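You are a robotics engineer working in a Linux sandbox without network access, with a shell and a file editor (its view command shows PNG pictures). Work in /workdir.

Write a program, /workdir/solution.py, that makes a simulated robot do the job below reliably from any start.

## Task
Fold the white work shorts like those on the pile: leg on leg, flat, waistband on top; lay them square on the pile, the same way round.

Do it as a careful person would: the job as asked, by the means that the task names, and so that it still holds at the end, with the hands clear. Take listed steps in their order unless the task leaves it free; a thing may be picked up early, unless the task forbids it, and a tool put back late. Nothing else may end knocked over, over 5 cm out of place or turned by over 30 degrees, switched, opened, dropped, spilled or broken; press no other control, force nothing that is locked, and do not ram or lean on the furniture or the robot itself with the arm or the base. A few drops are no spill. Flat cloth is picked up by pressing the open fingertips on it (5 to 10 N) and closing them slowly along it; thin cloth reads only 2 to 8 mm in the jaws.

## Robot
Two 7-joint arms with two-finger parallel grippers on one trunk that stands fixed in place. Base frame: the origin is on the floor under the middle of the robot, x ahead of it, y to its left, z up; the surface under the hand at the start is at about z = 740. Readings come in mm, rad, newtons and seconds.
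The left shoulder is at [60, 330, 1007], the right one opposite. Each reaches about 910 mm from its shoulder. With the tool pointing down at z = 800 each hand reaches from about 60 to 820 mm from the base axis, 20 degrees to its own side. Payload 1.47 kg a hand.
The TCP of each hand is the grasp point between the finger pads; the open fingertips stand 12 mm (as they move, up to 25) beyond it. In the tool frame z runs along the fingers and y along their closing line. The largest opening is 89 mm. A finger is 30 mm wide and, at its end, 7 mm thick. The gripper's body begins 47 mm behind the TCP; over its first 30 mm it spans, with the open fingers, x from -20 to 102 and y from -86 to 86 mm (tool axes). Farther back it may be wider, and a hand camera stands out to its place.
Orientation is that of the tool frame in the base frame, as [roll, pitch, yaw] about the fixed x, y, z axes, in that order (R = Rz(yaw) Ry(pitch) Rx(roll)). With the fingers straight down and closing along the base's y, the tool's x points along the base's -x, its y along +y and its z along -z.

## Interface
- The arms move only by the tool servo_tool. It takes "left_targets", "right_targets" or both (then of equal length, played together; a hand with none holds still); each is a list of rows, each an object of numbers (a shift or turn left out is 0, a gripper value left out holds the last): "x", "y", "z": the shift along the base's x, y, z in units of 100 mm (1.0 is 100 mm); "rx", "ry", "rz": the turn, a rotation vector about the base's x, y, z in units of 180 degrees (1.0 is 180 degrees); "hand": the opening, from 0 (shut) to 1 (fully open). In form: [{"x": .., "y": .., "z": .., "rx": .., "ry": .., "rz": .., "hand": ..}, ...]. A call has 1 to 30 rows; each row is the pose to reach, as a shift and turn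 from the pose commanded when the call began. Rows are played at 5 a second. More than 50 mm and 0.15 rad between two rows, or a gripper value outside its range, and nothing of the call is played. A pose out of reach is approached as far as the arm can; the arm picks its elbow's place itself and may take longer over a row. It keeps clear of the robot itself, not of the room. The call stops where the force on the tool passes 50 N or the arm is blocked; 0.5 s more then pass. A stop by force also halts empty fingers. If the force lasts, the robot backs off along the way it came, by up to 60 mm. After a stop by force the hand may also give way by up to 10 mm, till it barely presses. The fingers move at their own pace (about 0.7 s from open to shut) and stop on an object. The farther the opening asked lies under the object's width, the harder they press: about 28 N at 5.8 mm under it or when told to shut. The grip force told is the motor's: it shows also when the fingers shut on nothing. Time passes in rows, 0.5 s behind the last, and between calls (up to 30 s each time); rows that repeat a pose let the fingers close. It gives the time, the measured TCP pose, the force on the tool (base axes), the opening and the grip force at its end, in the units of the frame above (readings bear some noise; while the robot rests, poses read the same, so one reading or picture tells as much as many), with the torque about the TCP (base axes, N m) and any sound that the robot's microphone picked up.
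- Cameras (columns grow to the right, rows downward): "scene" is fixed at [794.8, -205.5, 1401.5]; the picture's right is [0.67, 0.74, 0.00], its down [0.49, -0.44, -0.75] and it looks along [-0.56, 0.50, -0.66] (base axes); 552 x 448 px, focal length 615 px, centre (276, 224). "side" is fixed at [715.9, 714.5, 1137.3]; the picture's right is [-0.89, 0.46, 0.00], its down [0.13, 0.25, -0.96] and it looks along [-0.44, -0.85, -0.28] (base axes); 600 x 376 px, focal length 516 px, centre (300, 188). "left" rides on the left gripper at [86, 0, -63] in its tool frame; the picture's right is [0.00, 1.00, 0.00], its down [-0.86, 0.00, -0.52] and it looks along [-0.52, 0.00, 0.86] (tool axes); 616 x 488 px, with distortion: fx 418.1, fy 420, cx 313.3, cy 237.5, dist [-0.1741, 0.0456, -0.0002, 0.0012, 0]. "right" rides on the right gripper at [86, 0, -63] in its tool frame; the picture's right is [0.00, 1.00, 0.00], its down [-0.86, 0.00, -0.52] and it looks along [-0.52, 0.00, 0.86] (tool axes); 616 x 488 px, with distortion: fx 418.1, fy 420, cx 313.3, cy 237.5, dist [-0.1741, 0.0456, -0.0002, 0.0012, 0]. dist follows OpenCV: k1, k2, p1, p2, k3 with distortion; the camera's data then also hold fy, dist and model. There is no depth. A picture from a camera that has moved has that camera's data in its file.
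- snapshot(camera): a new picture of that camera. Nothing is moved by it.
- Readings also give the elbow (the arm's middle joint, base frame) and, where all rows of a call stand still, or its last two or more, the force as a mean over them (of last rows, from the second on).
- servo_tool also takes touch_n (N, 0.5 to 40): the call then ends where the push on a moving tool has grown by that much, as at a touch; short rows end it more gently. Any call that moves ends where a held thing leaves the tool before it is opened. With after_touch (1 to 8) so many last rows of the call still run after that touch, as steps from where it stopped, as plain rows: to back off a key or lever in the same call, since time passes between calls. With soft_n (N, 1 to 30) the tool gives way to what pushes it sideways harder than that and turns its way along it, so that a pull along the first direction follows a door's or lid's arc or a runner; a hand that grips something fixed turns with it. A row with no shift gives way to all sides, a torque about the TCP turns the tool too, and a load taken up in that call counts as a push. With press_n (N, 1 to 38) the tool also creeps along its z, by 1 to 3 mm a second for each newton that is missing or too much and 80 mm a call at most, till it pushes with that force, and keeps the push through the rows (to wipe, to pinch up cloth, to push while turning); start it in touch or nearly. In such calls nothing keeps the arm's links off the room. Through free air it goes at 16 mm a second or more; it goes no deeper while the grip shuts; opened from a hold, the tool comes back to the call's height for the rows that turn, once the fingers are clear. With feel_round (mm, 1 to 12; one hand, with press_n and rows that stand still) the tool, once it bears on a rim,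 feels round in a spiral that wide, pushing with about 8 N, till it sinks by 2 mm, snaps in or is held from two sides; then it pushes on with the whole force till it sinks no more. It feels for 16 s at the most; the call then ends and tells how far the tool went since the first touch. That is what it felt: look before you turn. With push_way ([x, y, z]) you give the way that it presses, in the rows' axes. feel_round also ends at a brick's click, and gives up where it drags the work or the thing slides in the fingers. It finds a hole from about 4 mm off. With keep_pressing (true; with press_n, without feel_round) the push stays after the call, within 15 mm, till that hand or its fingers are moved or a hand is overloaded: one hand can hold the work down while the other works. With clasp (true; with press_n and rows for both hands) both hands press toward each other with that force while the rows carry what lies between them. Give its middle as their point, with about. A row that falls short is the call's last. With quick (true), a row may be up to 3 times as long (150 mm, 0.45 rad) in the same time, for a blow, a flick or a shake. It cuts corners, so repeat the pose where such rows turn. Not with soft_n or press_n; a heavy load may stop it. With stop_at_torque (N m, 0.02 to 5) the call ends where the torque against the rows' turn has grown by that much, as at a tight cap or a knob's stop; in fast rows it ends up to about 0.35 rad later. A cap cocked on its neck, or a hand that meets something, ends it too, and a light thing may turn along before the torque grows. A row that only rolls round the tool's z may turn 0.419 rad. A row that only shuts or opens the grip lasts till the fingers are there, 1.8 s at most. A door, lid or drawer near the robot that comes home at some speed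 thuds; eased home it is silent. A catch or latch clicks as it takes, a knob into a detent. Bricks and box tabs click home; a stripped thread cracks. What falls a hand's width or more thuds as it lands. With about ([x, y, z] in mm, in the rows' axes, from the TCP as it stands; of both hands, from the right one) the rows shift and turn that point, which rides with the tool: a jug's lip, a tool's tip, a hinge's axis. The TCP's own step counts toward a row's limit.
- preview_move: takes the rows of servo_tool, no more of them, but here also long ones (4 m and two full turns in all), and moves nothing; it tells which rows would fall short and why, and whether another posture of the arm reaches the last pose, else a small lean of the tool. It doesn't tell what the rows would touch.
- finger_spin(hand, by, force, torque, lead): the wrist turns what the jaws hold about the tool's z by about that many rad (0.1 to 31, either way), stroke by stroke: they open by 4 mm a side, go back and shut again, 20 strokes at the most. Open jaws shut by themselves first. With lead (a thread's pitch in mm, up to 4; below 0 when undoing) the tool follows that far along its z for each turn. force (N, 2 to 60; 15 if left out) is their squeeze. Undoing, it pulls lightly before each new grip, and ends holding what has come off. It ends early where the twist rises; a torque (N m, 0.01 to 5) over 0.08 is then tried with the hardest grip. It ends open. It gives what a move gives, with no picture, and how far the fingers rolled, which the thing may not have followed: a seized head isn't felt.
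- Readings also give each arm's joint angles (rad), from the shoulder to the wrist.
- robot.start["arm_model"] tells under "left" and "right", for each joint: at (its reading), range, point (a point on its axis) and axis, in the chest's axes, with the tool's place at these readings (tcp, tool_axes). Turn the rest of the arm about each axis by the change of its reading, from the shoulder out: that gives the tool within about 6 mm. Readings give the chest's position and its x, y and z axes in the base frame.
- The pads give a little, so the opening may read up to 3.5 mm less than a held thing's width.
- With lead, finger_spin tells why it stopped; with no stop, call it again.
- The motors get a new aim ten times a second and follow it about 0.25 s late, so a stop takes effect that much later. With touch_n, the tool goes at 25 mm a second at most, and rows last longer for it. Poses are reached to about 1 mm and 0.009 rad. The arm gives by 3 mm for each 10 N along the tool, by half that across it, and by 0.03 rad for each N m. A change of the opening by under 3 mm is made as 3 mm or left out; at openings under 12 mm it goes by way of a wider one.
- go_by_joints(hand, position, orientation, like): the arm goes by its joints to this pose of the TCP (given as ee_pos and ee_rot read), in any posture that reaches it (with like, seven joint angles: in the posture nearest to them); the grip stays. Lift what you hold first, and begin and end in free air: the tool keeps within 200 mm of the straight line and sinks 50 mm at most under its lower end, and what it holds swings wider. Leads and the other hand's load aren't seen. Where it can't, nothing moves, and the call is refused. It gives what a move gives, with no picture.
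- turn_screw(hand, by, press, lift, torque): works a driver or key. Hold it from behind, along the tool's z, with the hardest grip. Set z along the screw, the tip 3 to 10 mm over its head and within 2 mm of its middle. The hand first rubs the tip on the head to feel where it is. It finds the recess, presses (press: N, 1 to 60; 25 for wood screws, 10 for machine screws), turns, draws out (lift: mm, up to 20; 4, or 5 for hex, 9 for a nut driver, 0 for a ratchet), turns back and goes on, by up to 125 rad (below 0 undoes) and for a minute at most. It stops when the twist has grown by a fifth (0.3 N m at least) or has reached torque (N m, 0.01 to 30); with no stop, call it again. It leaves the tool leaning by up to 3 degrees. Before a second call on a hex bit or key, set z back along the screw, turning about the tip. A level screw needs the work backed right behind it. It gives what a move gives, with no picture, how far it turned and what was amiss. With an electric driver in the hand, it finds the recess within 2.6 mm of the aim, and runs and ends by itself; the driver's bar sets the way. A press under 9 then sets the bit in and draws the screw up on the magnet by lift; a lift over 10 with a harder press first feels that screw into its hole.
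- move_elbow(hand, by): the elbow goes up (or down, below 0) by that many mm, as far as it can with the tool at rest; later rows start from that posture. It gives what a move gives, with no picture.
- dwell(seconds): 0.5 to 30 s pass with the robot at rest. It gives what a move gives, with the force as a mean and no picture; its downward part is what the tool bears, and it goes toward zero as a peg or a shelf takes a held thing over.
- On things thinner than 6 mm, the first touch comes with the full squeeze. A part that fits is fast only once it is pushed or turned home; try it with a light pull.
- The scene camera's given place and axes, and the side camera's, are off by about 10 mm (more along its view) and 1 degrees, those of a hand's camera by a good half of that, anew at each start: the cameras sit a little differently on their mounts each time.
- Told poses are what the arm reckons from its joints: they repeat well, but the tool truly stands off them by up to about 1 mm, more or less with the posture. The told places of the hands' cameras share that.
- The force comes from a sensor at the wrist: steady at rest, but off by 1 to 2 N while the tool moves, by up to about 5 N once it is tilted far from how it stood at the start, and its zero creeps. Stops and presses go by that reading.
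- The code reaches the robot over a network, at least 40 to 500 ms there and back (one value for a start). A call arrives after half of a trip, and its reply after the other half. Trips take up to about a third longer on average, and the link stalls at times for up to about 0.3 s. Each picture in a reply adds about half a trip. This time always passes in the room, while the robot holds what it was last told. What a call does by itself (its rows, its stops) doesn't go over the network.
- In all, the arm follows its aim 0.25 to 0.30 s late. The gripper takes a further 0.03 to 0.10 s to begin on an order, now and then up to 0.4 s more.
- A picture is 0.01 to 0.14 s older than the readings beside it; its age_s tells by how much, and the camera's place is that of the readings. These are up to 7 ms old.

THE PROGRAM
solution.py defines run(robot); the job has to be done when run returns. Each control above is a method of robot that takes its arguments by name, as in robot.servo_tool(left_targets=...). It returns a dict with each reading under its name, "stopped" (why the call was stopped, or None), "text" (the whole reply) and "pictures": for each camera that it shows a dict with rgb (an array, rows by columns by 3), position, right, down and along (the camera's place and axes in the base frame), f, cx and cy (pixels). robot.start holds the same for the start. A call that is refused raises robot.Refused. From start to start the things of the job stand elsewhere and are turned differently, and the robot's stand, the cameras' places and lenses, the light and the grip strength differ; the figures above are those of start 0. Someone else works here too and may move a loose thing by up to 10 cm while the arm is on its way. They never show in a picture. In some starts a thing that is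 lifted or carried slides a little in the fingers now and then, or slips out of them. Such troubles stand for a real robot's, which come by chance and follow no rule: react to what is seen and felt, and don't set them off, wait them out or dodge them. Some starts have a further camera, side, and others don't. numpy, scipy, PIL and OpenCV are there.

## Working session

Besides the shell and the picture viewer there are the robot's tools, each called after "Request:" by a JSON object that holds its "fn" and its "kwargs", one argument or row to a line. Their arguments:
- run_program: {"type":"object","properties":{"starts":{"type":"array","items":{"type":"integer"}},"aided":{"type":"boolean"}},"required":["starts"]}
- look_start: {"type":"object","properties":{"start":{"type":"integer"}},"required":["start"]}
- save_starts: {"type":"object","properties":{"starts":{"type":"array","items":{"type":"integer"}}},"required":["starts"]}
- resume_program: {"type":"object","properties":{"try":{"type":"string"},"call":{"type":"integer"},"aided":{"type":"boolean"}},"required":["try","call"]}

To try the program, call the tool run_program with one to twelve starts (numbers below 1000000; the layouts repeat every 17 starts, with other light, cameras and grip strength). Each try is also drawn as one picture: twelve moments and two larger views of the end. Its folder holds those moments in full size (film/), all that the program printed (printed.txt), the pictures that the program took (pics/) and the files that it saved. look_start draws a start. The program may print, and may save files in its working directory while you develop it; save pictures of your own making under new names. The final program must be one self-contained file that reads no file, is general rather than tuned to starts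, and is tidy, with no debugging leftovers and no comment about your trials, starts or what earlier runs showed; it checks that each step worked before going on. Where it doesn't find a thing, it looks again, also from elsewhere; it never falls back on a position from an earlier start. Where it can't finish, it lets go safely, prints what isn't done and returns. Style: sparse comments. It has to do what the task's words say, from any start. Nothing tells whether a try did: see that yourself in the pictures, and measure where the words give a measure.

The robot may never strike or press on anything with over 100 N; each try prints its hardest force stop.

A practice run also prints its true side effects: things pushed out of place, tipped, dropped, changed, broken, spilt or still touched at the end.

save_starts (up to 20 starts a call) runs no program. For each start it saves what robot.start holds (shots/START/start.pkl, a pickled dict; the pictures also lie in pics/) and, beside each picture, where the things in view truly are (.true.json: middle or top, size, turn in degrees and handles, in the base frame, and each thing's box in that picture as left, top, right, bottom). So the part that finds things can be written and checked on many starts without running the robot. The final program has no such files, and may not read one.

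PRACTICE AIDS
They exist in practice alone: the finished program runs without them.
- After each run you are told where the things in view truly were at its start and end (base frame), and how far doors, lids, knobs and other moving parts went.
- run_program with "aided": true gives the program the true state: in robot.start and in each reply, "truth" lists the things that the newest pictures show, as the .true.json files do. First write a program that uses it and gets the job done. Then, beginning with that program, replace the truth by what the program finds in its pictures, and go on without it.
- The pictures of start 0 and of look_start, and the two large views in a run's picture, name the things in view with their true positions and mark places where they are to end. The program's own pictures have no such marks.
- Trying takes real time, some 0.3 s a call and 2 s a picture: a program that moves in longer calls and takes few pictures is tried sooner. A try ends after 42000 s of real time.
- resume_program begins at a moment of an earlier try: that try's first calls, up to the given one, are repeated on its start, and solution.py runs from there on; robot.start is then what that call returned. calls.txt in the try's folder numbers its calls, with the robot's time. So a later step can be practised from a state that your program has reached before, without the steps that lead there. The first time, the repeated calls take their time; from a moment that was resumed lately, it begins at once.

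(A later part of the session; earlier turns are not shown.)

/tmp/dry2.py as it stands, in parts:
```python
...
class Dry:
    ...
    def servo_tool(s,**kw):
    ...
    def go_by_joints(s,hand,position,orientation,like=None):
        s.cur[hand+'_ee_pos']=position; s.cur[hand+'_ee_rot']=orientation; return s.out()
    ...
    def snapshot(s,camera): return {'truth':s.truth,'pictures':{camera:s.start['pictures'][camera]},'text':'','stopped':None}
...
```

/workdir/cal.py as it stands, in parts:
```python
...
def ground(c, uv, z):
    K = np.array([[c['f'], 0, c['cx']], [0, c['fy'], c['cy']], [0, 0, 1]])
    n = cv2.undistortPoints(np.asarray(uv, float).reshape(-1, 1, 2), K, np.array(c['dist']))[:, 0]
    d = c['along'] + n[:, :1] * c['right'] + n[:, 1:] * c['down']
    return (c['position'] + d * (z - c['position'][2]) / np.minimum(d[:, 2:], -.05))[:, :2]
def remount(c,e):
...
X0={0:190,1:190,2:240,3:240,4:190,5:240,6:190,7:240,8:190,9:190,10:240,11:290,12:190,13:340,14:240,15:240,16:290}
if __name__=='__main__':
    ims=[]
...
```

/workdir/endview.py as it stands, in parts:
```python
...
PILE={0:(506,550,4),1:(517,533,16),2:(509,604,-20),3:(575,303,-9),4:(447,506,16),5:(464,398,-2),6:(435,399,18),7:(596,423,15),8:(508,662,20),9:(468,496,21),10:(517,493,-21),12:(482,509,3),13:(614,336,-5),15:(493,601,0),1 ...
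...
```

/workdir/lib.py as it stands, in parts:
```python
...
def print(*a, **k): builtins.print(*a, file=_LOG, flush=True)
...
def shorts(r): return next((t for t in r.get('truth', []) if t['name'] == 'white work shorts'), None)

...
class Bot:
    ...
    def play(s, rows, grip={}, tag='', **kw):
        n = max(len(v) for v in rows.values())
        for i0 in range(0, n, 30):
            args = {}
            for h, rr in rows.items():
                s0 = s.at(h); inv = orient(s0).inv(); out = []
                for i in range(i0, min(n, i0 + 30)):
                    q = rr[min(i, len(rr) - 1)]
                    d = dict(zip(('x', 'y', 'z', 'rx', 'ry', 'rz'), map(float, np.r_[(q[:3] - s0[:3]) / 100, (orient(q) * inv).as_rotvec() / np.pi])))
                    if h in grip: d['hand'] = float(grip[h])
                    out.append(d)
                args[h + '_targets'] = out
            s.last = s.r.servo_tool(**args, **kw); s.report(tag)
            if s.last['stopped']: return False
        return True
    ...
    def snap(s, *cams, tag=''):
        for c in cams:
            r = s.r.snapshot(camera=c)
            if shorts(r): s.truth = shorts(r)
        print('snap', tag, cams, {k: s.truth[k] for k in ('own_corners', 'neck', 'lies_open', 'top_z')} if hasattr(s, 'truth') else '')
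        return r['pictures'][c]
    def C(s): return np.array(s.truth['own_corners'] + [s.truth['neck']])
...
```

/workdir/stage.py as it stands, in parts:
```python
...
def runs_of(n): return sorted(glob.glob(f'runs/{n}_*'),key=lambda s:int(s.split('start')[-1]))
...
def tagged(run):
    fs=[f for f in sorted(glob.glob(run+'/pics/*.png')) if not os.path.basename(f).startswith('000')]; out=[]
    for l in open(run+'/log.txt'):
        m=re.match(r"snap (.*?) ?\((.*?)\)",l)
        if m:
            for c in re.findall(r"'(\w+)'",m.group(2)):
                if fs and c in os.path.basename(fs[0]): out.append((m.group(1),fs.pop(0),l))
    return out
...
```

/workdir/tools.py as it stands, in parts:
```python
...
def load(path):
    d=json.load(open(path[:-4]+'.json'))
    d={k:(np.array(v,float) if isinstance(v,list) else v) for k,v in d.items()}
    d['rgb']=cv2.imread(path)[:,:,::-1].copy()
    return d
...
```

```bash
cd /workdir && cat > main.py <<'E'
"""Spreads the work shorts, folds them leg on leg and lays them, folded across, on the pile."""
import cv2
import numpy as np
from scipy.ndimage import gaussian_filter1d, grey_closing, map_coordinates
from scipy.optimize import least_squares, minimize
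from scipy.spatial.transform import Rotation as Rot

HANDS = ('left', 'right')
SIDE = {'left': 1, 'right': -1}
SHOULDER = {h: np.array([60., 330. * SIDE[h]]) for h in HANDS}
TABLE, TABLE_DEPTH, PILE_TOP = 740., 640., 772.
TIP = 22.  # shut fingertips beyond the TCP
CAMERA = np.array([86., 0., -63.])
GRIPPER = np.array([[x, y, z] for x in (-20, 102) for y in (-86, 86) for z in (-47, -77)]
                   + [[x, y, -200] for x in (-65, 65) for y in (-65, 65)], float)
FINGERS_IN_VIEW = [np.array([[0, 300], [150, 300], [200, 345], [200, 488], [0, 488]]),
                   np.array([[616, 300], [470, 300], [420, 345], [420, 488], [616, 488]])]
# Outline of a folded pair, as (toward the waistband, toward the middle fold).
FOLDED = np.array([[135, 154], [133, -36], [95, -36], [65, -54], [65, -130], [52, -130],
                   [52, -147], [-103, -134], [-132, -119], [-131, 154]], float)
FOLD_LENGTH = 270.
TOE = .7
TUG = True
END_LEAN = 0.


class Trouble(Exception):
    """A step did not work."""


def norm(v):
    return np.linalg.norm(v, axis=-1)


def unit(v):
    return np.asarray(v, float) / max(norm(v), 1e-9)


def vec(a):
    return np.array([np.cos(a), np.sin(a)])


def ang(v):
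    return np.arctan2(v[1], v[0])


def left_of(v):
    return np.array([-v[1], v[0]])


def wrap(a, period=2 * np.pi):
    return (a + period / 2) % period - period / 2


def axes(a):
    return np.array([vec(a), left_of(vec(a))])


# A pose is [x, y, z, yaw, lean x, lean y]; without lean the fingers point straight down.

def pose(xy, z, yaw, lean=(0, 0)):
    return np.array([xy[0], xy[1], z, yaw, lean[0], lean[1]], float)


def orient(p):
    return Rot.from_rotvec([p[5], -p[4], 0]) * Rot.from_euler('xz', [np.pi, p[3]])


def bearing(h, xy):
    return ang(xy[:2] - SHOULDER[h])


def span(h, p):
    """Shoulder to wrist; the arm is straight at 650."""
    z = orient(p).apply([0, 0, 1])
    d = p[:3] - 247 * z - np.r_[SHOULDER[h], 1007]
    return np.hypot(d @ z, norm(d - (d @ z) * z) - 76)


def hold(h, xy, z, yaw, lean=(0, 0), limit=628):
    """The pose that has the fingertips here, leaning as much as the reach asks."""
    p, out = pose(xy, z, yaw, lean), vec(bearing(h, xy))
    while True:
        p[:3] = np.r_[xy, z] - TIP * orient(p).apply([0, 0, 1])
        if span(h, p) < limit or p[4:] @ out > 1.0 + .3 * min(1, (z - TABLE) / 300):
            break
        p[4:] += .03 * out
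    p[2] = max(p[2], TABLE + 12 - orient(p).apply(GRIPPER)[:, 2].min())
    return p


def jaws(h, xy, along, yaw=None):
    """The pose for a pinch that closes along a line, with both fingertips down."""
    yaw = bearing(h, xy) if yaw is None else yaw
    p = pose(xy, TABLE + 28, yaw + wrap(ang(along) + np.pi / 2 - yaw, np.pi))
    out = vec(p[3]) * np.sign(vec(p[3]) @ vec(bearing(h, xy)))
    while span(h, p) > 635 and norm(p[4:]) < .75:
        p[4:] += .03 * out
        p[:2] = xy - 25 * p[4:]
    return p


def eye(h, xy, height, yaw):
    """The pose that shows this point in the part of the picture that the fingers leave free."""
    out = vec(bearing(h, xy))
    for back in range(0, 500, 15):
        p = pose(xy, 0, yaw, .36 * vec(yaw) + np.arctan2(back, height) * out)
        p[:3] = np.r_[xy - back * out, TABLE + height] - orient(p).apply(CAMERA)
        if span(h, p) < 625:
            break
    return p


def parked(h):
    return pose([370, 450 * SIDE[h]], 1150, 0, (.5, 0))


class View:
    """A picture from a hand's camera."""

    def __init__(self, data, mount=np.zeros(6)):
        self.data = data
        told = np.c_[data['right'], data['down'], data['along']]
        self.place = data['position'] + told @ mount[:3]
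        self.axes = told @ Rot.from_rotvec(mount[3:] / 500).as_matrix()
        self.lens = np.array([[data['f'], 0, data['cx']], [0, data['fy'], data['cy']], [0, 0, 1]])

    def pixels(self, xy, z):
        q = (np.concatenate([xy, np.full_like(xy[..., :1], z)], -1) - self.place) @ self.axes
        x, y = np.moveaxis(q[..., :2] / np.maximum(q[..., 2:], 1), -1, 0)
        k1, k2, p1, p2, k3 = self.data['dist']
        r = np.minimum(x * x + y * y, 4)
        g = 1 + r * (k1 + r * (k2 + r * k3))
        n = [x * g + 2 * p1 * x * y + p2 * (r + 2 * x * x), y * g + p1 * (r + 2 * y * y) + 2 * p2 * x * y]
        return np.stack(n, -1) * self.lens.diagonal()[:2] + self.lens[:2, 2]

    def points(self, uv, z):
        n = cv2.undistortPoints(np.asarray(uv, float).reshape(-1, 1, 2), self.lens, np.array(self.data['dist']))
        ray = np.c_[n[:, 0], np.ones(len(n))] @ self.axes.T
        return (self.place + ray * (z - self.place[2]) / np.minimum(ray[:, 2:], -.05))[:, :2]

    def sample(self, image, xy, z):
        uv = self.pixels(xy, z)
        return map_coordinates(image, [uv[..., 1], uv[..., 0]], order=1, output=float)

    def colours(self, blur):
        return np.log(cv2.GaussianBlur(self.data['rgb'].astype(np.float32), (0, 0), blur) + 4)

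    def clear(self):
        mask = np.pad(np.ones(np.array(self.data['rgb'].shape[:2]) - 8, np.uint8), 4)
        return cv2.fillPoly(mask, FINGERS_IN_VIEW, 0)

    def cloth(self, edge):
        """Mask of what is white and lies on the brown table."""
        colours = self.colours(.9)
        tint, blue = colours[..., 0] - colours[..., 2], colours[..., 2]
        x = self.points(np.indices(tint.shape)[::-1].transpose(1, 2, 0), TABLE)[:, 0].reshape(tint.shape)
        table = (x > edge + 6) & (x < edge + TABLE_DEPTH) & (self.clear() > 0)
        wood = table & (tint > .42)
        if wood.sum() < 500:
            return np.zeros(tint.shape, np.uint8)
        pale = table & (tint < np.median(tint[wood]) - .3) & (blue > np.median(blue[wood]) + .3)
        if pale.sum() < 500:
            return np.zeros(tint.shape, np.uint8)
        white = np.median(blue[pale])
        floor = np.where(table, min(np.median(blue[wood]) + .1, white - .9), white - .42)
        mask = (tint < .55 * np.median(tint[pale]) + .45 * np.median(tint[wood])) & (blue > floor)
        mask &= x < edge + TABLE_DEPTH
        return cv2.morphologyEx(mask.astype(np.uint8), cv2.MORPH_OPEN, disk(5))

    def specks(self, edge):
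        """Pixel places of the table top's light specks."""
        colours = self.colours(.5)
        tint = cv2.medianBlur(np.clip((colours[..., 0] - colours[..., 2]) * 200, 0, 255).astype(np.uint8), 15)
        wood = cv2.erode((tint > 84).astype(np.uint8) & self.clear(), disk(9))
        light = colours[..., 1] + colours[..., 2]
        d = cv2.GaussianBlur(light, (0, 0), 1.1) - cv2.GaussianBlur(light, (0, 0), 4)
        v, u = np.nonzero((d == cv2.dilate(d, disk(7))) & (d > .2) & (wood > 0))
        v, u = (k[np.argsort(-d[v, u])[:200]] for k in (v, u))
        if not len(u):
            return np.zeros((1, 2))
        before, after = np.c_[d[v, u - 1], d[v - 1, u]], np.c_[d[v, u + 1], d[v + 1, u]]
        uv = np.c_[u, v] + (before - after) / (2 * (before + after - 2 * d[v, u, None]) - 1e-6)
        return uv[self.points(uv, TABLE)[:, 0] > edge + 10]


def disk(n):
    return cv2.getStructuringElement(cv2.MORPH_ELLIPSE, (n, n))


def grid(xs, ys):
    return np.stack(np.meshgrid(xs, ys, indexing='ij'), -1).astype(float)


def table_edge(views):
    xs, steps = np.arange(100, 520, 2.), []
    for view in views:
        red = view.sample(view.colours(1)[..., 0], grid(xs, view.place[1] + np.arange(-120, 120, 4)), TABLE)
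        steps.append(np.where(red[:-4] > 0, red[4:] - red[:-4], 0))
    return xs[2 + np.argmax(np.percentile(np.hstack(steps), 30, axis=1))]


def mount_error(pictures, edge):
    """Shift and turn of a camera on its mount that make the table's specks agree between pictures."""
    specks = [View(p).specks(edge) for p in pictures]

    def on_table(mount):
        return [View(p, mount).points(s, TABLE) for p, s in zip(pictures, specks)]

    def misfit(mount):
        seen = on_table(mount)
        miss = np.concatenate([seen[i][a] - seen[j][b] for i, j, a, b in pairs])
        return np.r_[(miss / np.sqrt(1 + norm(miss)[:, None] * 5 / radius)).ravel(), mount * .15]

    mount = np.zeros(6)
    for radius in (32, 8, 3):
        seen, pairs = on_table(mount), []
        for i in range(len(seen)):
            for j in range(i):
                shift = seen[i][:, None] - seen[j]
                a, b = np.nonzero(norm(shift) < radius)
                like = np.c_[shift[a, b], seen[i][a] * .03]
                votes = (norm(like[:, None] - like) < 3.5).sum(1)
                agreed = votes >= max(4, .6 * votes.max(initial=0) * (radius > 10))
                pairs.append((i, j, a[agreed], b[agreed]))
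        if sum(len(p[2]) for p in pairs) < 15:
            return np.zeros(6)
        mount = least_squares(misfit, mount).x
    return mount if np.abs(mount).max() < 35 else np.zeros(6)


def resample(polygon, step):
    closed = np.r_[polygon, polygon[:1]]
    run = np.r_[0, np.cumsum(norm(np.diff(closed, axis=0)))]
    return np.stack([np.interp(np.arange(0, run[-1], step), run, c) for c in closed.T], -1)


def find_pile(view, edge):
    """Place (x, y, turn) of the folded pairs' outline, and how well it fits, up to 1."""
    signed = cv2.GaussianBlur((view.cloth(edge) * 2. - 1) * view.clear(), (0, 0), 1.5)
    rim = resample(FOLDED, 8)
    inward = np.array([left_of(unit(d)) for d in np.roll(rim, 1, 0) - np.roll(rim, -1, 0)])

    def fit(place, depth):
        inside, outside = (view.sample(signed, place[..., None, :2] + (rim + d * inward) @ turn, PILE_TOP)
                           for d in (depth, -depth) for turn in [axes(place.flat[2])])
        return (inside - outside).mean(-1) / 2

    spots = grid(np.arange(edge + 130, edge + 520, 14), view.place[1] + np.arange(-400, 400, 14)).reshape(-1, 2)
    spots = spots[view.sample(signed, spots, PILE_TOP) > .5]
    if not len(spots):
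        return None, 0
    tries = np.array([np.c_[spots, np.full(len(spots), a)] for a in np.arange(-.8, .81, .1)])
    place = tries.reshape(-1, 3)[np.argmax([fit(t, 16) for t in tries])]
    for depth in (10, 4, 1):
        first = place + np.r_[[np.zeros(3)], np.diag([depth, depth, depth / 200])]
        place = minimize(lambda p: -fit(p, depth), place, method='Nelder-Mead', options={'initial_simplex': first}).x
    return place, fit(place, 10)


def waist_corners(view, outline):
    """Square corners of the outline with the waistband's stitching, as (score, tip, along band, along seam)."""
    n, shade = len(outline), view.colours(.6)[..., 1]
    ahead, behind = np.roll(outline, -14, 0) - outline, np.roll(outline, 14, 0) - outline
    bend = np.arctan2(ahead[:, 0] * behind[:, 1] - ahead[:, 1] * behind[:, 0], (ahead * behind).sum(1)) % (2 * np.pi)
    free = view.sample(view.clear(), outline, TABLE + 8) > .99
    found = []
    for i in np.nonzero(bend < 2.2)[0]:
        if bend[i] > bend[np.arange(i - 12, i + 13) % n].min() or not free[np.arange(i - 25, i + 26) % n].all():
            continue
        a, b = (outline[(i + way * np.arange(70)) % n] for way in (1, -1))
        da, db = (unit(s[14:22].mean(0) - s[5:11].mean(0)) for s in (a, b))
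        square = np.exp(-((np.arccos(da @ db) - 1.5) / .4) ** 2)
        if square < .05:
            continue
        tip = a[5:22].mean(0) + da * np.linalg.solve(np.c_[da, -db], b[5:22].mean(0) - a[5:22].mean(0))[0]
        sharp = 1 / (1 + (norm(outline - tip).min() / 4) ** 2)
        for seam, band, down in ((a, db, da), (b, da, db)):
            best = 0
            for slant in (-.2, 0, .2):
                across = unit(band + slant * down) * np.arange(4, 17)[:, None]
                profile = gaussian_filter1d(view.sample(shade, seam[:, None] + across, TABLE + 8).mean(1), 1)
                dark = np.minimum(grey_closing(profile, 17) - profile, .15)
                best = max(best, gaussian_filter1d(dark, 3)[34:50].max() - np.median(dark[8:64]))
            found.append((best * 20 * square * sharp, (tip + outline[i]) / 2, band, down))
    return sorted(found, key=lambda c: -c[0])


def extreme(outline, near, way, radius=50):
    close = outline[norm(outline - near) < radius]
    if not len(close):
        raise Trouble('a corner of the shorts is not where it was laid')
    return close[np.argmax(close @ way)]


class Arms:
    """Moves, pinches and pictures."""

    def __init__(self, robot):
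        self.robot, self.state = robot, robot.start
        self.mount = {h: np.zeros(6) for h in HANDS}

    def at(self, h):
        place, turn = np.array(self.state[h + '_ee_pos']), Rot.from_euler('xyz', self.state[h + '_ee_rot'])
        z = turn.apply([0, 0, 1])
        lean = np.arccos(np.clip(-z[2], -1, 1)) * unit(z[:2])
        yaw = ang((Rot.from_rotvec([-lean[1], lean[0], 0]) * turn).apply([1, 0, 0]))
        return np.r_[place, bearing(h, place) + wrap(yaw - bearing(h, place)), lean]

    def tip(self, h):
        p = self.at(h)
        return p[:3] + TIP * orient(p).apply([0, 0, 1])

    def holds(self, h):
        return 1.2 < self.state[h + '_width'] < 25

    def move(self, *goals, step=46, opening=None, **options):
        """Through these poses, each {hand: pose}; True if nothing stopped it."""
        now = {h: self.at(h) for goal in goals for h in goal}
        rows = []
        for goal in goals:
            shift = {h: goal.get(h, now[h]) - now[h] for h in now}
            turn = .36 if options.get('quick') else .115
            n = int(max(1 + max(norm(d[:3]) / step, norm(d[3:]) / turn) for d in shift.values()))
            rows += [{h: now[h] + shift[h] * (i + 1) / n for h in now} for i in range(n)]
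            now = rows[-1]
        for first in range(0, len(rows), 30):
            targets = {}
            for h in now:
                start = self.at(h)
                steps = [np.r_[(r[h] - start)[:3] / 100, (orient(r[h]) * orient(start).inv()).as_rotvec() / np.pi]
                         for r in rows[first:first + 30]]
                hand = {} if opening is None else {'hand': opening}
                targets[h + '_targets'] = [dict(zip(('x', 'y', 'z', 'rx', 'ry', 'rz'), s.tolist()), **hand) for s in steps]
            self.state = self.robot.servo_tool(**targets, **options)
            if self.state['stopped']:
                return False
        return True

    def carry(self, *goals, **options):
        done = self.move(*goals, **options)
        if not all(self.holds(h) for h in goals[-1]):
            raise Trouble('the cloth slipped out of the fingers')
        if not done or any(norm((self.at(h) - p)[:3]) > 25 for h, p in goals[-1].items()):
            raise Trouble('an arm did not get through')

    def by_joints(self, h, p):
        try:
            self.state = self.robot.go_by_joints(hand=h, position=p[:3].tolist(), like=[0, -.3, 0, 1.9, 0, 1.3, 0],
                                                 orientation=orient(p).as_euler('xyz').tolist())
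        except self.robot.Refused:
            self.move({h: p}, step=120, quick=True)

    def travel(self, goal, opening=1):
        """With empty hands through free air."""
        self.move(goal, goal, step=120, quick=True, opening=opening)
        for h, p in goal.items():
            if norm((self.at(h) - p)[:3]) > 12:
                self.by_joints(h, hold(h, p[:2], max(p[2], 950), p[3], p[4:]) if p[2] < 950 else p)
                self.move({h: p}, step=120, quick=True)

    def grip(self, hands, opening, **options):
        self.state = self.robot.servo_tool(**{h + '_targets': [{'hand': opening}] for h in hands}, **options)

    def pinch(self, goal, opening=.55, surface=TABLE):
        """Presses the open fingertips on the cloth and shuts them; True if each hand has cloth."""
        def at(z):
            return {h: np.r_[p[:2], surface + z, p[3:]] for h, p in goal.items()}

        self.travel({h: hold(h, p[:2], surface + 130, p[3], p[4:]) for h, p in goal.items()}, opening)
        self.move(at(70), at(46), step=60, quick=True)
        if any(norm((self.at(h) - p)[:3]) > 12 for h, p in at(46).items()):
            raise Trouble('the cloth is out of reach')
        for h in goal:
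            self.move({h: at(10)[h]}, step=5, touch_n=4)
        self.grip(goal, 0, press_n=7)
        return all(self.holds(h) for h in goal)

    def release(self, ways, opening=.45):
        """Opens these hands and draws each off, first a little along its way."""
        self.grip(ways, opening)
        now = {h: (self.tip(h), self.at(h)) for h in ways}
        self.move(*[{h: hold(h, t[:2] + np.multiply(ways[h], off), t[2] + up, p[3], p[4:], 645) for h, (t, p) in now.items()}
                    for off, up in ((22, 28), (28, 110))])

    def picture(self, h):
        return View(self.robot.snapshot(camera=h)['pictures'][h], self.mount[h])

    def look(self, h, xy, height, yaw=None, alone=True):
        goal = {k: parked(k) for k in HANDS if alone}
        goal[h] = eye(h, xy, height, bearing(h, xy) if yaw is None else yaw)
        self.travel(goal)
        return self.picture(h)


class Job:
    def __init__(self, robot):
        self.arms = Arms(robot)
        self.edge = self.pile = self.shorts = self.room = None
        self.tried = []

    def survey(self):
        """Finds the table's edge, the pile, the shorts and the free room, and calibrates the cameras."""
        arms, pictures = self.arms, {h: [] for h in HANDS}

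        def both(left, right):
            arms.travel({'left': eye('left', *left), 'right': eye('right', *right)})
            for h in HANDS:
                pictures[h].append(arms.picture(h).data)

        for h in HANDS:
            arms.by_joints(h, parked(h))
        both((np.array([500., 420]), 600, 0), (np.array([500., -180]), 600, 0))
        self.edge = table_edge([View(pictures[h][0]) for h in HANDS])
        middle = self.edge + 260
        both((np.array([middle, 480]), 420, -.9), (np.array([middle, -250]), 400, .9))
        both((np.array([middle, 330]), 480, .7), (np.array([middle, -450]), 500, -.4))
        arms.mount = {h: mount_error(pictures[h], self.edge) for h in HANDS}
        views = [View(p, arms.mount[h]) for h in HANDS for p in pictures[h]]
        self.pile = max((find_pile(v, self.edge) for v in views[::3]), key=lambda f: f[1])[0]
        self.locate_pile()
        self.locate_shorts(views[::3])
        things = [o for v in views[3::2] for o in self.outlines(v, 60)
                  if o[:, 1].mean() < self.shorts[1] - 230 and self.edge < o[:, 0].mean() < self.edge + 540]
        self.room = max([o[:, 1].max() + 30 for o in things] + [-620])

    def locate_pile(self):
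        spots = [] if self.pile is None else [self.pile]
        for spot in spots + [np.array([self.edge + 280, y, 0]) for y in (600, 300, 0)]:
            place, fit = find_pile(self.arms.look('left', spot[:2], 520, spot[2]), self.edge)
            if fit > .5 and norm(place[:2] - spot[:2]) > 40:
                place, fit = find_pile(self.arms.look('left', place[:2], 520, place[2]), self.edge)
            if fit > .8:
                self.pile = place
                return
        raise Trouble('the pile was not found')

    def locate_shorts(self, views=()):
        def largest(views):
            seen = [(cv2.contourArea(o.astype(np.float32)), o.mean(0)) for v in views for o in self.outlines(v)]
            seen = [s for s in seen if s[1][1] < self.pile[1] + 100 and s[1][0] > self.edge]
            return max(seen, key=lambda s: s[0], default=(0, None))

        area, self.shorts = largest(views)
        for h, y in (('left', 100), ('right', -250), ('left', 400)):
            if area < 25000:
                area, self.shorts = largest([self.arms.look(h, np.array([self.edge + 280, y]), 600, 0)])
        if area < 25000:
            raise Trouble('the shorts were not found')

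    def pile_outline(self):
        return self.pile[:2] + FOLDED @ axes(self.pile[2])

    def outlines(self, view, least=2000, z=TABLE + 8, with_pile=False):
        """Outlines of white things, counter-clockwise, a point for each mm."""
        mask = view.cloth(self.edge)
        if not with_pile:
            pile = view.pixels(resample(self.pile_outline(), 20), PILE_TOP - 8).astype(np.int32)
            mask &= 1 - cv2.dilate(cv2.fillPoly(np.zeros_like(mask), [pile], 1), disk(25))
        contours = cv2.findContours(mask, cv2.RETR_EXTERNAL, cv2.CHAIN_APPROX_NONE)[0]
        return [resample(view.points(gaussian_filter1d(c[:, 0] * 1., 1, axis=0, mode='wrap'), z), 1)
                for c in contours if cv2.contourArea(c) > least]

    def outline(self, view, near, **options):
        seen = self.outlines(view, **options)
        if not seen:
            raise Trouble('the shorts are not in view')
        return max(seen, key=lambda o: cv2.pointPolygonTest(o.astype(np.float32), tuple(map(float, near)), True))

    def place_to_spread(self):
        """Middle of the waistband of the spread shorts."""
        low, high = self.room + 320, self.pile_outline()[:, 1].min() - 320
        return np.array([max(730, self.edge + 490), np.clip(0, low, high) if low < high else (low + high) / 2])

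    def take(self, h, xy, along, inward, yaw=None, **options):
        for deeper in (0, 7, 14):
            if self.arms.pinch({h: jaws(h, xy + deeper * inward, along, yaw)}, **options):
                return
            self.arms.release({h: -inward})
        raise Trouble('the fingers got no cloth')

    def take_first_corner(self):
        """Returns the yaw at which the held waistband runs off to the right."""
        arms = self.arms
        for _ in range(4):
            view = arms.look('left', self.shorts, 520)
            outline = self.outline(view, self.shorts)
            moved, self.shorts = norm(outline.mean(0) - self.shorts), outline.mean(0)
            if moved > 60:
                continue
            for _, tip, band, seam in waist_corners(view, outline)[:3]:
                view = arms.look('left', tip, 300)
                close = [c for c in waist_corners(view, self.outline(view, tip)) if norm(c[1] - tip) < 25]
                if close and close[0][0] > .15:
                    _, tip, band, seam = close[0]
                    inward = unit(band + seam)
                    self.take('left', tip + 9 * inward, inward, inward)
                    return arms.at('left')[3] + wrap(-np.pi / 2 - ang(band))
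        raise Trouble('no corner of the waistband was found')

    def take_second_corner(self, yaw):
        """Trails the hanging shorts over the table so that the far end of the waistband lies free."""
        arms, way = self.arms, axes(np.pi / 2 - .5)
        start = np.array([self.edge + 110, max(self.room + 130, self.place_to_spread()[1] - 220, -230)])
        arms.carry({'left': hold('left', arms.tip('left')[:2], 870, arms.at('left')[3])})
        for turn in (-2.5, -2., -3.):
            path = [(0, 0, 1395, 0), (300, 0, 1130, 0), (370, -125, 1090, 0), (500, -85, 950, .25), (600, 0, 860, .5)]
            arms.carry(*[{'left': hold('left', start + (a, b) @ way, z, yaw + turn, -lean * way[0], 622)}
                         for a, b, z, lean in path])
            near, grip = start + (350, -150) @ way, arms.tip('left')[:2]
            view = arms.look('right', near, 450, alone=False)
            for score, tip, band, seam in waist_corners(view, self.outline(view, near)):
                if score > .1 and 200 < norm(grip - tip) < 390 and band @ unit(grip - tip) > .5:
                    self.take('right', tip + 6 * band + 16 * seam, band, band)
                    return arms.at('right')[3] + wrap(np.pi / 2 - ang(band))
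            arms.travel({'right': parked('right')})
        raise Trouble('the second corner of the waistband was not found')

    def lay_flat(self, yaws):
        """Hangs the shorts from both waist corners, stretches the waistband and lays them down."""
        arms, (x, y) = self.arms, self.place_to_spread()

        def both(back, z, half, lean=0):
            return {h: hold(h, np.array([x - back, y + SIDE[h] * half]), z, yaws[h] + SIDE[h] * TOE, (lean, 0), 622)
                    for h in HANDS}

        tips = {h: arms.tip(h)[:2] for h in HANDS}
        middle = (tips['left'] + tips['right']) / 2
        half = min(150, norm(tips['left'] - middle))
        arms.carry({h: hold(h, t + 15 * unit(middle - t) - (20, 0), 880, arms.at(h)[3]) for h, t in tips.items()},
                   both(480, 1245, half, .2))
        arms.move(both(480, 1245, 195, .2), step=5, touch_n=5)
        half = (arms.tip('left') - arms.tip('right'))[1] / 2 - 3
        arms.carry(both(455, 1205, half, .1), both(240, 965, half), both(15, 762, half))
        arms.release({h: (.5, .8 * SIDE[h]) for h in HANDS})
        return {h: np.array([x, y + SIDE[h] * (half + 10)]) for h in HANDS}

    def overview(self, middle, height=640):
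        return self.arms.look('left' if middle[1] > -60 else 'right', middle, height, 0)

    def measure_flat(self, corners):
        """Waist corners, hem corners, the shorts' axes, and by how much they fall short of lying flat."""
        middle = (corners['left'] + corners['right']) / 2 - (240, 0)
        outline = self.outline(self.overview(middle), middle + (100, 0))
        waist = {h: extreme(outline, corners[h], (1, SIDE[h])) for h in HANDS}
        frame = axes(ang(waist['left'] - waist['right']) - np.pi / 2)
        origin = (waist['left'] + waist['right']) / 2
        up, across = ((outline - origin) @ frame.T).T
        hems, short = {}, 345 - norm(waist['left'] - waist['right'])
        for h in HANDS:
            corner, hip = np.argmax(SIDE[h] * across - up), np.abs(up + 260) < 15
            hems[h] = outline[corner]
            short = max(short, 265 - SIDE[h] * across[corner], 450 + up[corner],
                        245 - (SIDE[h] * across[hip]).max(initial=0))
        return waist, hems, frame, short

    def spread(self):
        arms, waist = self.arms, None
        for attempt in range(4):
            if waist:
                far, left = frame
                for h in HANDS:
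                    self.take(h, waist[h] - 3 * SIDE[h] * left - 15 * far, left, -SIDE[h] * left)
                yaws = {h: arms.at(h)[3] - ang(far) for h in HANDS}
            else:
                yaws = {'left': self.take_first_corner()}
                yaws['right'] = self.take_second_corner(yaws['left'])
            waist, hems, frame, short = self.measure_flat(self.lay_flat(yaws))
            if short < 8 + 8 * attempt:
                return waist, hems, frame
            if short > 120 or norm(waist['left'] - waist['right']) < 290:
                raise Trouble('the shorts did not open')
        raise Trouble('the shorts did not lie flat')

    def flip(self, h, to, rise, turn=0):
        """Carries the pinched corner over in an arc."""
        start, yaw = self.arms.tip(h)[:2], self.arms.at(h)[3]
        self.arms.carry(*[{h: hold(h, start + (to - start) * (1 - np.cos(t)) / 2 - (18 * np.sin(t), 0),
                                   765 + rise * np.sin(t), yaw + turn * t / np.pi)}
                          for t in np.linspace(0, np.pi, 7)[1:]])

    def fold_leg_on_leg(self, waist, hems, frame):
        arms, (far, left) = self.arms, frame
        h = min(HANDS, key=lambda k: max(norm(c - SHOULDER[k]) for c in waist.values()))
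        middle, hem = (waist['left'] + waist['right']) / 2, hems['right']
        pull = min(40, 300 + (hem - middle) @ left)
        if TUG and pull > 15:
            self.take('right', hem + 4 * left + 17 * far, left, left)
            arms.carry({'right': hold('right', arms.tip('right')[:2] + 5 * far - (pull + 5) * left, 765, arms.at('right')[3])})
            arms.release({'right': -left})
            hem = hem - pull * left + 5 * far
            arms.travel({'right': parked('right')})
        self.take(h, waist['left'] - 2 * left - 14 * far, left, -left)
        self.flip(h, waist['right'] + 6 * left - 10 * far, 130)
        arms.release({h: -left})
        outline = self.outline(self.overview(middle - 260 * far, 560), middle - 200 * far - 80 * left)
        corner = extreme(outline, middle - 280 * far + 230 * left, left, 130)
        self.take(h, corner - 8 * left, left, -left)
        self.flip(h, hem + 18 * far + 9 * left, 165, -np.pi / 4)
        arms.release({h: -.4 * (far + left)})
        return middle - 235 * far - 140 * left

    def measure_half(self, middle):
        """Ends of the line along which the halved shorts are to be folded across."""
        outline = self.outline(self.overview(middle, 620), middle)
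        top, corner = (outline[np.argmax(outline @ way)] for way in ((1, 1.2), (1, -.35)))
        fold = outline[(np.abs(norm(outline - top) - 150) < 90) & (outline[:, 1] > middle[1] + 60)]
        if len(fold) < 50:
            raise Trouble('the legs do not lie on each other')
        slope = np.polyfit(*fold.T, 1)
        frame = axes(np.arctan(slope[0]))
        local = (outline - top) @ frame.T
        if not (440 < -local[:, 0].min() < 510 and 260 < np.ptp(local[:, 1]) < 345 and local[:, 1].max() < 35):
            raise Trouble('the legs do not lie on each other')
        seam = outline[local[:, 1] < -200]
        outer = seam[np.argmin(np.abs(norm(seam - corner) - np.hypot(FOLD_LENGTH + 6, 85)))]
        inner = top + (-FOLD_LENGTH, local[np.abs(local[:, 0] + 235) < 15, 1].max()) @ frame
        return inner, outer

    def lay_on_pile(self, inner, outer):
        """Lifts the halved shorts along the cross fold and trails them onto the pile, waistband first."""
        arms, across = self.arms, unit(inner - outer)
        if not arms.pinch({'left': jaws('left', inner - 19 * across, left_of(across), 1),
                           'right': jaws('right', outer + 22 * across, left_of(across), 1)}, .75):
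            raise Trouble('the fingers got no cloth')
        tips = {h: arms.tip(h)[:2] for h in HANDS}
        gap = norm(tips['left'] - tips['right']) + 3
        yaws = {h: arms.at(h)[3] - ang(across) for h in HANDS}

        def both(xy, z, across, lean=0):
            return {h: hold(h, xy - across * gap * (h == 'right'), z, yaws[h] + ang(across), -lean * left_of(across), 645)
                    for h in HANDS}

        far, left = axes(self.pile[2])
        goal = self.pile[:2] - 125 * far + 136 * left
        path = [(FOLD_LENGTH + 12, 300), (FOLD_LENGTH - 5, 262), (190, 205), (120, 145), (50, 72), (0, 20)]

        def aside(s, z):
            return next((o for o in range(0, 600, 5)
                         if span('right', both(goal + s * far - o * left, PILE_TOP + z, left)['right']) < 646), 600)

        # Where the right arm cannot reach, the shorts land beside their place and are drawn in afterwards.
        back = next((b for b in range(0, 200, 5) if aside(path[1][0] - b, path[1][1]) <= max(160, 2 * b)), 200)
        back = max(0, back - 10)
        needs = [max(aside(min(s, path[1][0]) - back, z), 2 * back) for s, z in path]
        offsets = np.maximum.accumulate(needs[::-1])[::-1]
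        if span('right', both(goal + (path[0][0] - back) * far - offsets[0] * left, PILE_TOP + 300, left)['right']) > 646:
            path[0] = (path[1][0], 300)
        start = both(tips['left'] - 40 * left_of(across), 1085, across)
        arms.carry(both(tips['left'], 850, across), start)
        ways = [both(goal + (s - back) * far - o * left, PILE_TOP + z - 25 * (back > 40) * (1 - s / 280), left, END_LEAN * (1 - s / 280))
                for (s, z), o in zip(path, offsets)]
        arms.carry(ways[0])
        arms.carry(*ways[1:])
        arms.release({h: -.5 * far for h in HANDS}, .4)
        arms.travel({'right': hold('right', np.array([420., 50]), 1000, .8)})
        return back * far + offsets[-1] * left

    def draw_in(self, shift):
        """Pulls the folded shorts by their middle fold to the pile's edge."""
        arms, (far, left) = self.arms, axes(self.pile[2])
        self.arms.look('left', self.pile[:2] - shift / 2, 560, self.pile[2])
        end = self.pile[:2] + 138 * left + min(50, -5 + 135 * (shift @ far) / (shift @ left)) * far
        self.take('left', end - shift, far, -left, self.pile[2] + 1, opening=.6, surface=PILE_TOP)
        yaw, way = arms.at('left')[3], unit(shift)
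        arms.carry({'left': hold('left', end - shift + 15 * way, PILE_TOP + 40, yaw)},
                   {'left': hold('left', end, PILE_TOP + 40, yaw)},
                   {'left': hold('left', end + 8 * way, PILE_TOP + 22, yaw)}, step=25)
        arms.release({'left': .5 * left}, .4)

    def overhang(self):
        """How far the shorts stand out over the pile's far, left, near and right edges."""
        view = self.arms.look('left', self.pile[:2], 560, self.pile[2])
        local = (self.outline(view, self.pile[:2], z=PILE_TOP + 8, with_pile=True) - self.pile[:2]) @ axes(self.pile[2]).T
        return np.r_[local.max(0) - FOLDED.max(0), FOLDED.min(0) - local.min(0)]

    def let_go(self):
        arms = self.arms
        holding = [h for h in HANDS if arms.holds(h)]
        if holding:
            spot, tips = self.place_to_spread() - (200, 0), {h: arms.tip(h) for h in holding}
            shift = spot - np.mean([t[:2] for t in tips.values()], 0)
            if max(t[2] for t in tips.values()) < 900:
                shift *= 0
            arms.move(*[{h: hold(h, t[:2] + shift, z or t[2], arms.at(h)[3]) for h, t in tips.items()} for z in (0, 830)])
        low = [h for h in HANDS if arms.tip(h)[2] < 900 or h in holding]
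        if low:
            arms.release({h: (0, 0) for h in low})
        arms.travel({h: parked(h) for h in HANDS})

    def attempt(self):
        inner, outer = self.measure_half(self.fold_leg_on_leg(*self.spread()))
        self.locate_pile()
        shift = self.lay_on_pile(inner, outer)
        if norm(shift) > 12:
            self.draw_in(shift)
        return self.overhang()


def run(robot):
    job = Job(robot)
    try:
        job.survey()
        print('overhang', job.attempt())
    except Trouble as trouble:
        print(f'Not done: {trouble}.')
    job.let_go()
E
cat > off.py <<'E'
import sys, glob, os, ast, numpy as np, cv2
from main import *
import tools, stage
from cal import X0
from endview import PILE
def V(f,m=np.zeros(6)): return View(tools.load(f),m)
def job(k):
    j=Job.__new__(Job); j.edge=X0[k]; x,y,a=PILE[k]; j.pile=np.array([x,y,np.radians(a)]); return j
if __name__=='__main__':
  import time
  for r in stage.runs_of('007'):
    k=int(r.split('start')[-1]); T=stage.tagged(r); j=job(k)
    fl=[f for t,f,l in T if t=='flat'][0]
    t0=time.time(); p,s=find_pile(V(T[0][1]),X0[k])
    print('==',k,'edge',table_edge([V(fl)]),X0[k],'pile',(p[:2]-j.pile[:2]).round(1),np.degrees(p[2]-j.pile[2]).round(1),round(s,2),'heap fit',round(find_pile(V(T[1][1]),X0[k])[1],2),round(time.time()-t0,1))
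    for t,f,l in T:
        if (t=='' and 'right' in f) or t=='laid':
            C=np.array(ast.literal_eval(l[l.index('{'):])['own_corners'])[:,:2]; v=V(f); w=C[3 if t=='' else 2]
            o=j.outline(v,C.mean(0))
            print('  ',t,[(round(c[0],2),int(norm(c[1]-w)),int(np.degrees(ang(c[2])))) for c in waist_corners(v,o)[:5]])
E
python off.py 2>&1 | sed 's/np.float64//g'
```

```text
== 0 edge 188.0 190 pile [3.5 9.7] -0.9 0.62 heap fit 0.28 0.7
    [((1.25), 13, -147), ((0.54), 13, 121), ((0.22), 230, 98), ((0.01), 230, -22)]
   laid [((0.75), 16, 85), ((0.38), 239, -77), ((0.22), 16, -169), ((0.07), 239, 178)]
== 1 edge 194.0 190 pile [-0.7 -3.9] -1.4 0.88 heap fit 0.28 0.8
    [((0.73), 20, -121), ((0.35), 20, 146), ((0.3), 223, 123), ((0.0), 223, 6)]
   laid [((0.09), 300, -68), ((0.02), 300, 28)]
   laid []
== 2 edge 254.0 240 pile [-0.5  7.3] -0.8 1.0 heap fit 0.29 0.7
    [((0.8), 11, -120), ((0.29), 11, 148), ((0.27), 226, 125), ((0.0), 226, 7)]
   laid [((0.27), 5, 142), ((0.23), 356, -97), ((0.14), 262, -50), ((0.1), 356, -24), ((0.08), 474, 102)]
== 3 edge 242.0 240 pile [2.4 2.9] -0.7 0.88 heap fit 0.28 0.7
    [((1.3), 15, -141), ((0.65), 229, 101), ((0.5), 15, 127), ((0.01), 229, -8)]
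   laid [((0.45), 254, -79), ((0.07), 254, 164)]
   laid [((1.36), 286, -98), ((0.06), 443, -54), ((0.06), 286, -13), ((0.03), 443, 56)]
   laid [((0.01), 290, -82), ((0.01), 290, -29)]
== 4 edge 190.0 190 pile [-5. -9.] -0.1 0.86 heap fit 0.29 0.7
    [((1.11), 9, -128), ((0.65), 9, 142), ((0.45), 91, 118), ((0.28), 228, 118), ((0.23), 91, -130)]
   laid [((0.42), 5, 127), ((0.2), 322, -7), ((0.14), 5, -142), ((0.13), 292, 57), ((0.02), 292, -68)]
== 5 edge 246.0 240 pile [0.9 0.1] -0.2 0.9 heap fit 0.27 0.7
    [((0.96), 12, -139), ((0.63), 12, 130)]
   laid [((0.09), 305, -96), ((0.08), 305, -6)]
== 7 edge 250.0 240 pile [0.6 0.8] -0.6 0.87 heap fit 0.23 0.6
    [((0.94), 11, -152), ((0.44), 11, 116), ((0.17), 229, 93), ((0.0), 229, -30)]
   laid [((0.33), 1, 115), ((0.1), 1, -146)]
== 8 edge 196.0 190 pile [-4.9  2.2] -1.3 0.92 heap fit 0.33 0.5
    [((1.08), 15, -152), ((0.59), 221, 91), ((0.15), 15, 114), ((0.07), 221, -20)]
   laid [((0.1), 7, 118), ((0.03), 7, -147), ((0.02), 423, 94), ((0.01), 423, 29)]
== 9 edge 188.0 190 pile [-8.7 -2. ] -1.2 0.85 heap fit 0.31 0.5
    [((1.1), 17, -155), ((0.39), 17, 115), ((0.39), 224, 92), ((0.01), 224, -24)]
   laid [((0.34), 5, 111), ((0.03), 5, -151)]
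== 10 edge 244.0 240 pile [-2.3  4.5] -1.1 0.98 heap fit 0.35 0.7
    [((0.83), 21, 162), ((0.31), 230, 141), ((0.25), 21, -107), ((0.0), 230, 20)]
   laid [((0.24), 263, -108), ((0.15), 263, -25), ((0.09), 288, -60), ((0.01), 288, -113)]
   laid [((0.31), 475, 93), ((0.11), 301, -27), ((0.03), 301, -92), ((0.0), 475, 18)]
   laid [((0.06), 275, -24), ((0.06), 275, -89), ((0.06), 479, 100), ((0.0), 479, 22)]
== 12 edge 202.0 190 pile [-1.  4.] -1.0 0.95 heap fit 0.39 0.7
    [((1.3), 21, -141), ((0.54), 21, 129), ((0.4), 227, 104), ((0.02), 227, -11)]
   laid [((0.35), 12, 114), ((0.14), 307, -21), ((0.03), 307, -98), ((0.02), 12, -149)]
== 15 edge 248.0 240 pile [-4.9  6.9] 0.2 0.97 heap fit 0.36 0.7
    [((0.55), 231, 136), ((0.31), 11, 161), ((0.29), 11, -110), ((0.01), 231, 22)]
   laid [((0.26), 9, 134), ((0.17), 470, 100), ((0.03), 470, 25), ((0.03), 9, -140)]
```

```bash
cd /workdir && python - <<'E'
s=open('main.py').read()
old=s[s.index("            for _, tip, band, seam in waist_corners(view, outline)[:3]:"):s.index("        raise Trouble('no corner of the waistband was found')")]
new='''            tips = []
            for _, tip, _, _ in waist_corners(view, outline):
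                tips += [tip] * all(norm(tip - t) > 10 for t in tips)
            seen = [c for tip in tips[:3] for c in self.inspect(tip)]
            best = self.inspect(max(seen, key=lambda c: c[0])[1]) if seen else []
            if best and best[0][0] > .1:
                _, tip, band, seam = best[0]
                inward = unit(band + seam)
                self.take('left', tip + 9 * inward, inward, inward)
                return arms.at('left')[3] + wrap(-np.pi / 2 - ang(band))
'''
s=s.replace(old,new)
s=s.replace('''    def take_first_corner(self):''','''    def inspect(self, tip):
        view = self.arms.look('left', tip, 290)
        return [c for c in waist_corners(view, self.outline(view, tip)) if norm(c[1] - tip) < 25]

    def take_first_corner(self):''')
s=s.replace("if score > .1 and 200","if score > .04 and 200")
s=s.replace("        self.pile = max((find_pile","        self.edge = table_edge(views[::3])\n        self.pile = max((find_pile")
open('main.py','w').write(s)
E
cat > devtail.py <<'E'


# ---- development only ----
import builtins, time, zlib, functools, traceback
_LOG = open('log.txt', 'w'); _T0 = time.time(); _STACK = []
def _log(*a): builtins.print(*a, file=_LOG, flush=True)
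def _fmt(v):
    if isinstance(v, dict): return '{' + ', '.join(f'{k}: {_fmt(x)}' for k, x in v.items()) + '}'
    if isinstance(v, (list, tuple)): return '[' + ', '.join(_fmt(x) for x in v[:6]) + ']'
    if isinstance(v, np.ndarray): return str(np.round(v, 2).tolist()) if v.size < 12 else f'<{v.shape}>'
    if isinstance(v, (float, np.floating)): return str(round(float(v), 2))
    return str(v) if isinstance(v, (int, str, bool, np.integer, type(None))) else '.'
def _trace(fn, scope=True):
    @functools.wraps(fn)
    def g(*a, **k):
        if scope: _STACK.append(fn.__name__)
        try:
            r = fn(*a, **k); _log('=', fn.__name__, _fmt(r)); return r
        except Trouble as e:
            _log('= TROUBLE', fn.__name__, e); raise
        finally:
            if scope: _STACK.pop()
    return g
for _n, _f in list(vars(Job).items()):
    if callable(_f) and _n not in ('__init__', 'outline', 'outlines', 'pile_outline', 'place_to_spread', 'overview'): setattr(Job, _n, _trace(_f))
for _n in ('table_edge', 'mount_error', 'find_pile', 'waist_corners'): globals()[_n] = _trace(globals()[_n], False)
class _Robot:
    def __init__(s, r): s.r = r; s.start = r.start; s.Refused = r.Refused; s.n = 0; s.arms = Arms(r)
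    def __getattr__(s, name):
        def call(**k):
            s.n += 1; r = getattr(s.r, name)(**k); tag = _STACK[-1] if _STACK else ''
            if name == 'snapshot':
                t = next((t for t in r.get('truth', []) if t['name'] == 'white work shorts'), None)
                p = [(t['centre'], t['yaw']) for t in r.get('truth', []) if t['name'].startswith('folded')]
                _log(f"snap {tag} ('{k['camera']}',)", {**({a: t[a] for a in ('own_corners', 'neck', 'lies_open', 'top_z', 'corners')} if t else {}), 'pile': p})
                return r
            s.arms.state = r
            _log(s.n, '/'.join(_STACK[-2:]), name[:5], 't', r['time'], 'real', round(time.time() - _T0), *[
                f"| {h[0]} {np.round(s.arms.at(h)[:3]).astype(int).tolist()} {np.round(s.arms.at(h)[3:], 2).tolist()} F{round(float(norm(np.array(r[h + '_wrist_force']))), 1)} w{r[h + '_width']} q{np.round(r[h + '_joint angles'], 1).tolist()}"
                for h in HANDS if h + '_targets' in k or k.get('hand') == h])
            for l in r['text'].split('\n'):
                if l and not l.startswith(('left_', 'right_', 'time', 'chest', 'left joints', 'right joints', 'stops so')) and 'as much as was asked' not in l: _log('   !', l)
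            return r
        return call
_run = run
def run(robot):
    rng = np.random.default_rng(zlib.crc32(robot.start['pictures']['left']['rgb'].tobytes()))
    for name, values in VARIANTS.items():
        globals()[name] = values[rng.integers(len(values))]; _log('variant', name, globals()[name])
    _log('left', robot.start['left_ee_pos'])
    _run(_Robot(robot))
E
cat > mk.sh <<'E'
#!/bin/bash
# mk.sh "{variants}" : development build
cat main.py devtail.py > solution.py; echo "VARIANTS = ${1:-dict()}" >> solution.py
E
cat > dry2.py <<'E'
import sys, runpy, numpy as np, tools, stage, dry, kin
from cal import X0
LAY = {0: (190, 60), 1: (190, 40), 2: (240, 80), 3: (240, -130), 4: (190, 20), 5: (240, -30), 7: (240, 0), 8: (190, 120), 9: (190, 20), 10: (240, 50), 12: (190, 50), 15: (240, 120)}
for k in map(int,sys.argv[1:]):
    G=runpy.run_path('solution.py'); G=G['run'].__globals__
    T=stage.tagged(f'runs/007_start{k}'); P={t or ('pile' if 'left' in f else 'heap' if 'right' in f else ''):f for t,f,l in T}
    class D(dry.Dry):
        def snapshot(s,camera):
            tag=G['_STACK'][-1]
            f={'survey':P['pile'] if camera=='left' else P['heap'],'locate_pile':P['pile'],'take_first_corner':P['heap'],'inspect':P['heap'],'take_second_corner':P['laid'],'measure_flat':P['flat'],'fold_leg_on_leg':P['band folded'],'measure_half':P['half']}.get(tag,P.get('laid on pile'))
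            return {'pictures':{camera:tools.load(f)},'text':'','stopped':None}
    G['table_edge']=lambda v:X0[k]
    G['Job'].place_to_spread=lambda s:np.array([X0[k]+485.,LAY[k][1]])
    G['run'](D(k)); print(''.join(l[:230].rstrip()+'\n' for l in open('log.txt') if l[0]=='=' and 'waist_c' not in l and 'inspect' not in l and 'take None' not in l))
E
./mk.sh && python dry2.py 7 2 9 2>&1 | tail -90
```

```text
Not done: the shorts did not lie flat.
= mount_error [0.0, 0.0, 0.0, 0.0, 0.0, 0.0]
= mount_error [0.0, 0.0, 0.0, 0.0, 0.0, 0.0]
= find_pile [[596.58, 423.84, 0.25], 0.87]
= find_pile [[514.5, 113.9, 0.15], 0.23]
= find_pile [[596.58, 423.84, 0.25], 0.87]
= locate_pile None
= locate_shorts None
= survey None
= take_first_corner -0.79
= take_second_corner 0.0
= lay_flat {left: [725.0, 202.0], right: [725.0, -202.0]}
= measure_flat [{left: [722.51, 175.77], right: [720.94, -174.56]}, {left: [249.09, 230.68], right: [306.54, -289.72]}, [[1.0, -0.0], [0.0, 1.0]], 37.05]
= lay_flat {left: [725.0, 202.0], right: [725.0, -202.0]}
= measure_flat [{left: [722.51, 175.77], right: [720.94, -174.56]}, {left: [249.09, 230.68], right: [306.54, -289.72]}, [[1.0, -0.0], [0.0, 1.0]], 37.05]
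= lay_flat {left: [725.0, 202.0], right: [725.0, -202.0]}
= measure_flat [{left: [722.51, 175.77], right: [720.94, -174.56]}, {left: [249.09, 230.68], right: [306.54, -289.72]}, [[1.0, -0.0], [0.0, 1.0]], 37.05]
= lay_flat {left: [725.0, 202.0], right: [725.0, -202.0]}
= measure_flat [{left: [722.51, 175.77], right: [720.94, -174.56]}, {left: [249.09, 230.68], right: [306.54, -289.72]}, [[1.0, -0.0], [0.0, 1.0]], 37.05]
= TROUBLE spread the shorts did not lie flat
= TROUBLE attempt the shorts did not lie flat
= let_go None

Not done: the legs do not lie on each other.
= mount_error [0.0, 0.0, 0.0, -0.0, -0.0, 0.0]
= mount_error [0.0, 0.0, 0.0, 0.0, 0.0, 0.0]
= find_pile [[508.49, 611.34, -0.36], 1.0]
= find_pile [[558.61, 217.91, -0.0], 0.29]
= find_pile [[508.49, 611.34, -0.36], 1.0]
= locate_pile None
= locate_shorts None
= survey None
= take_first_corner -0.8
= take_second_corner 0.0
= lay_flat {left: [725.0, 282.0], right: [725.0, -122.0]}
= measure_flat [{left: [723.75, 259.15], right: [729.87, -89.63]}, {left: [245.58, 327.06], right: [22.23, -415.83]}, [[1.0, 0.02], [-0.02, 1.0]], 14.29]
= lay_flat {left: [725.0, 282.0], right: [725.0, -122.0]}
= measure_flat [{left: [723.75, 259.15], right: [729.87, -89.63]}, {left: [245.58, 327.06], right: [22.23, -415.83]}, [[1.0, 0.02], [-0.02, 1.0]], 14.29]
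= spread [{left: [723.75, 259.15], right: [729.87, -89.63]}, {left: [245.58, 327.06], right: [22.23, -415.83]}, [[1.0, 0.02], [-0.02, 1.0]]]
= flip None
= flip None
= fold_leg_on_leg [494.3, -59.34]
= TROUBLE measure_half the legs do not lie on each other
= TROUBLE attempt the legs do not lie on each other
= let_go None

Not done: the legs do not lie on each other.
= mount_error [-0.0, 0.0, 0.0, -0.0, -0.0, -0.0]
= mount_error [-0.0, 0.0, 0.0, 0.0, -0.0, 0.0]
= find_pile [[459.26, 494.04, 0.35], 0.85]
= find_pile [[446.74, 45.79, -0.67], 0.31]
= find_pile [[459.26, 494.04, 0.35], 0.85]
= locate_pile None
= locate_shorts None
= survey None
= take_first_corner -0.78
= take_second_corner 3.14
= lay_flat {left: [675.0, 222.0], right: [675.0, -182.0]}
= measure_flat [{left: [659.4, 189.47], right: [661.3, -157.17]}, {left: [183.04, 265.09], right: [204.35, -221.31]}, [[1.0, 0.01], [-0.01, 1.0]], 30.04]
= lay_flat {left: [675.0, 222.0], right: [675.0, -182.0]}
= measure_flat [{left: [659.4, 189.47], right: [661.3, -157.17]}, {left: [183.04, 265.09], right: [204.35, -221.31]}, [[1.0, 0.01], [-0.01, 1.0]], 30.04]
= lay_flat {left: [675.0, 222.0], right: [675.0, -182.0]}
= measure_flat [{left: [659.4, 189.47], right: [661.3, -157.17]}, {left: [183.04, 265.09], right: [204.35, -221.31]}, [[1.0, 0.01], [-0.01, 1.0]], 30.04]
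= lay_flat {left: [675.0, 222.0], right: [675.0, -182.0]}
= measure_flat [{left: [659.4, 189.47], right: [661.3, -157.17]}, {left: [183.04, 265.09], right: [204.35, -221.31]}, [[1.0, 0.01], [-0.01, 1.0]], 30.04]
= spread [{left: [659.4, 189.47], right: [661.3, -157.17]}, {left: [183.04, 265.09], right: [204.35, -221.31]}, [[1.0, 0.01], [-0.01, 1.0]]]
= flip None
= flip None
= fold_leg_on_leg [426.12, -125.13]
= TROUBLE measure_half the legs do not lie on each other
= TROUBLE attempt the legs do not lie on each other
= let_go None
```

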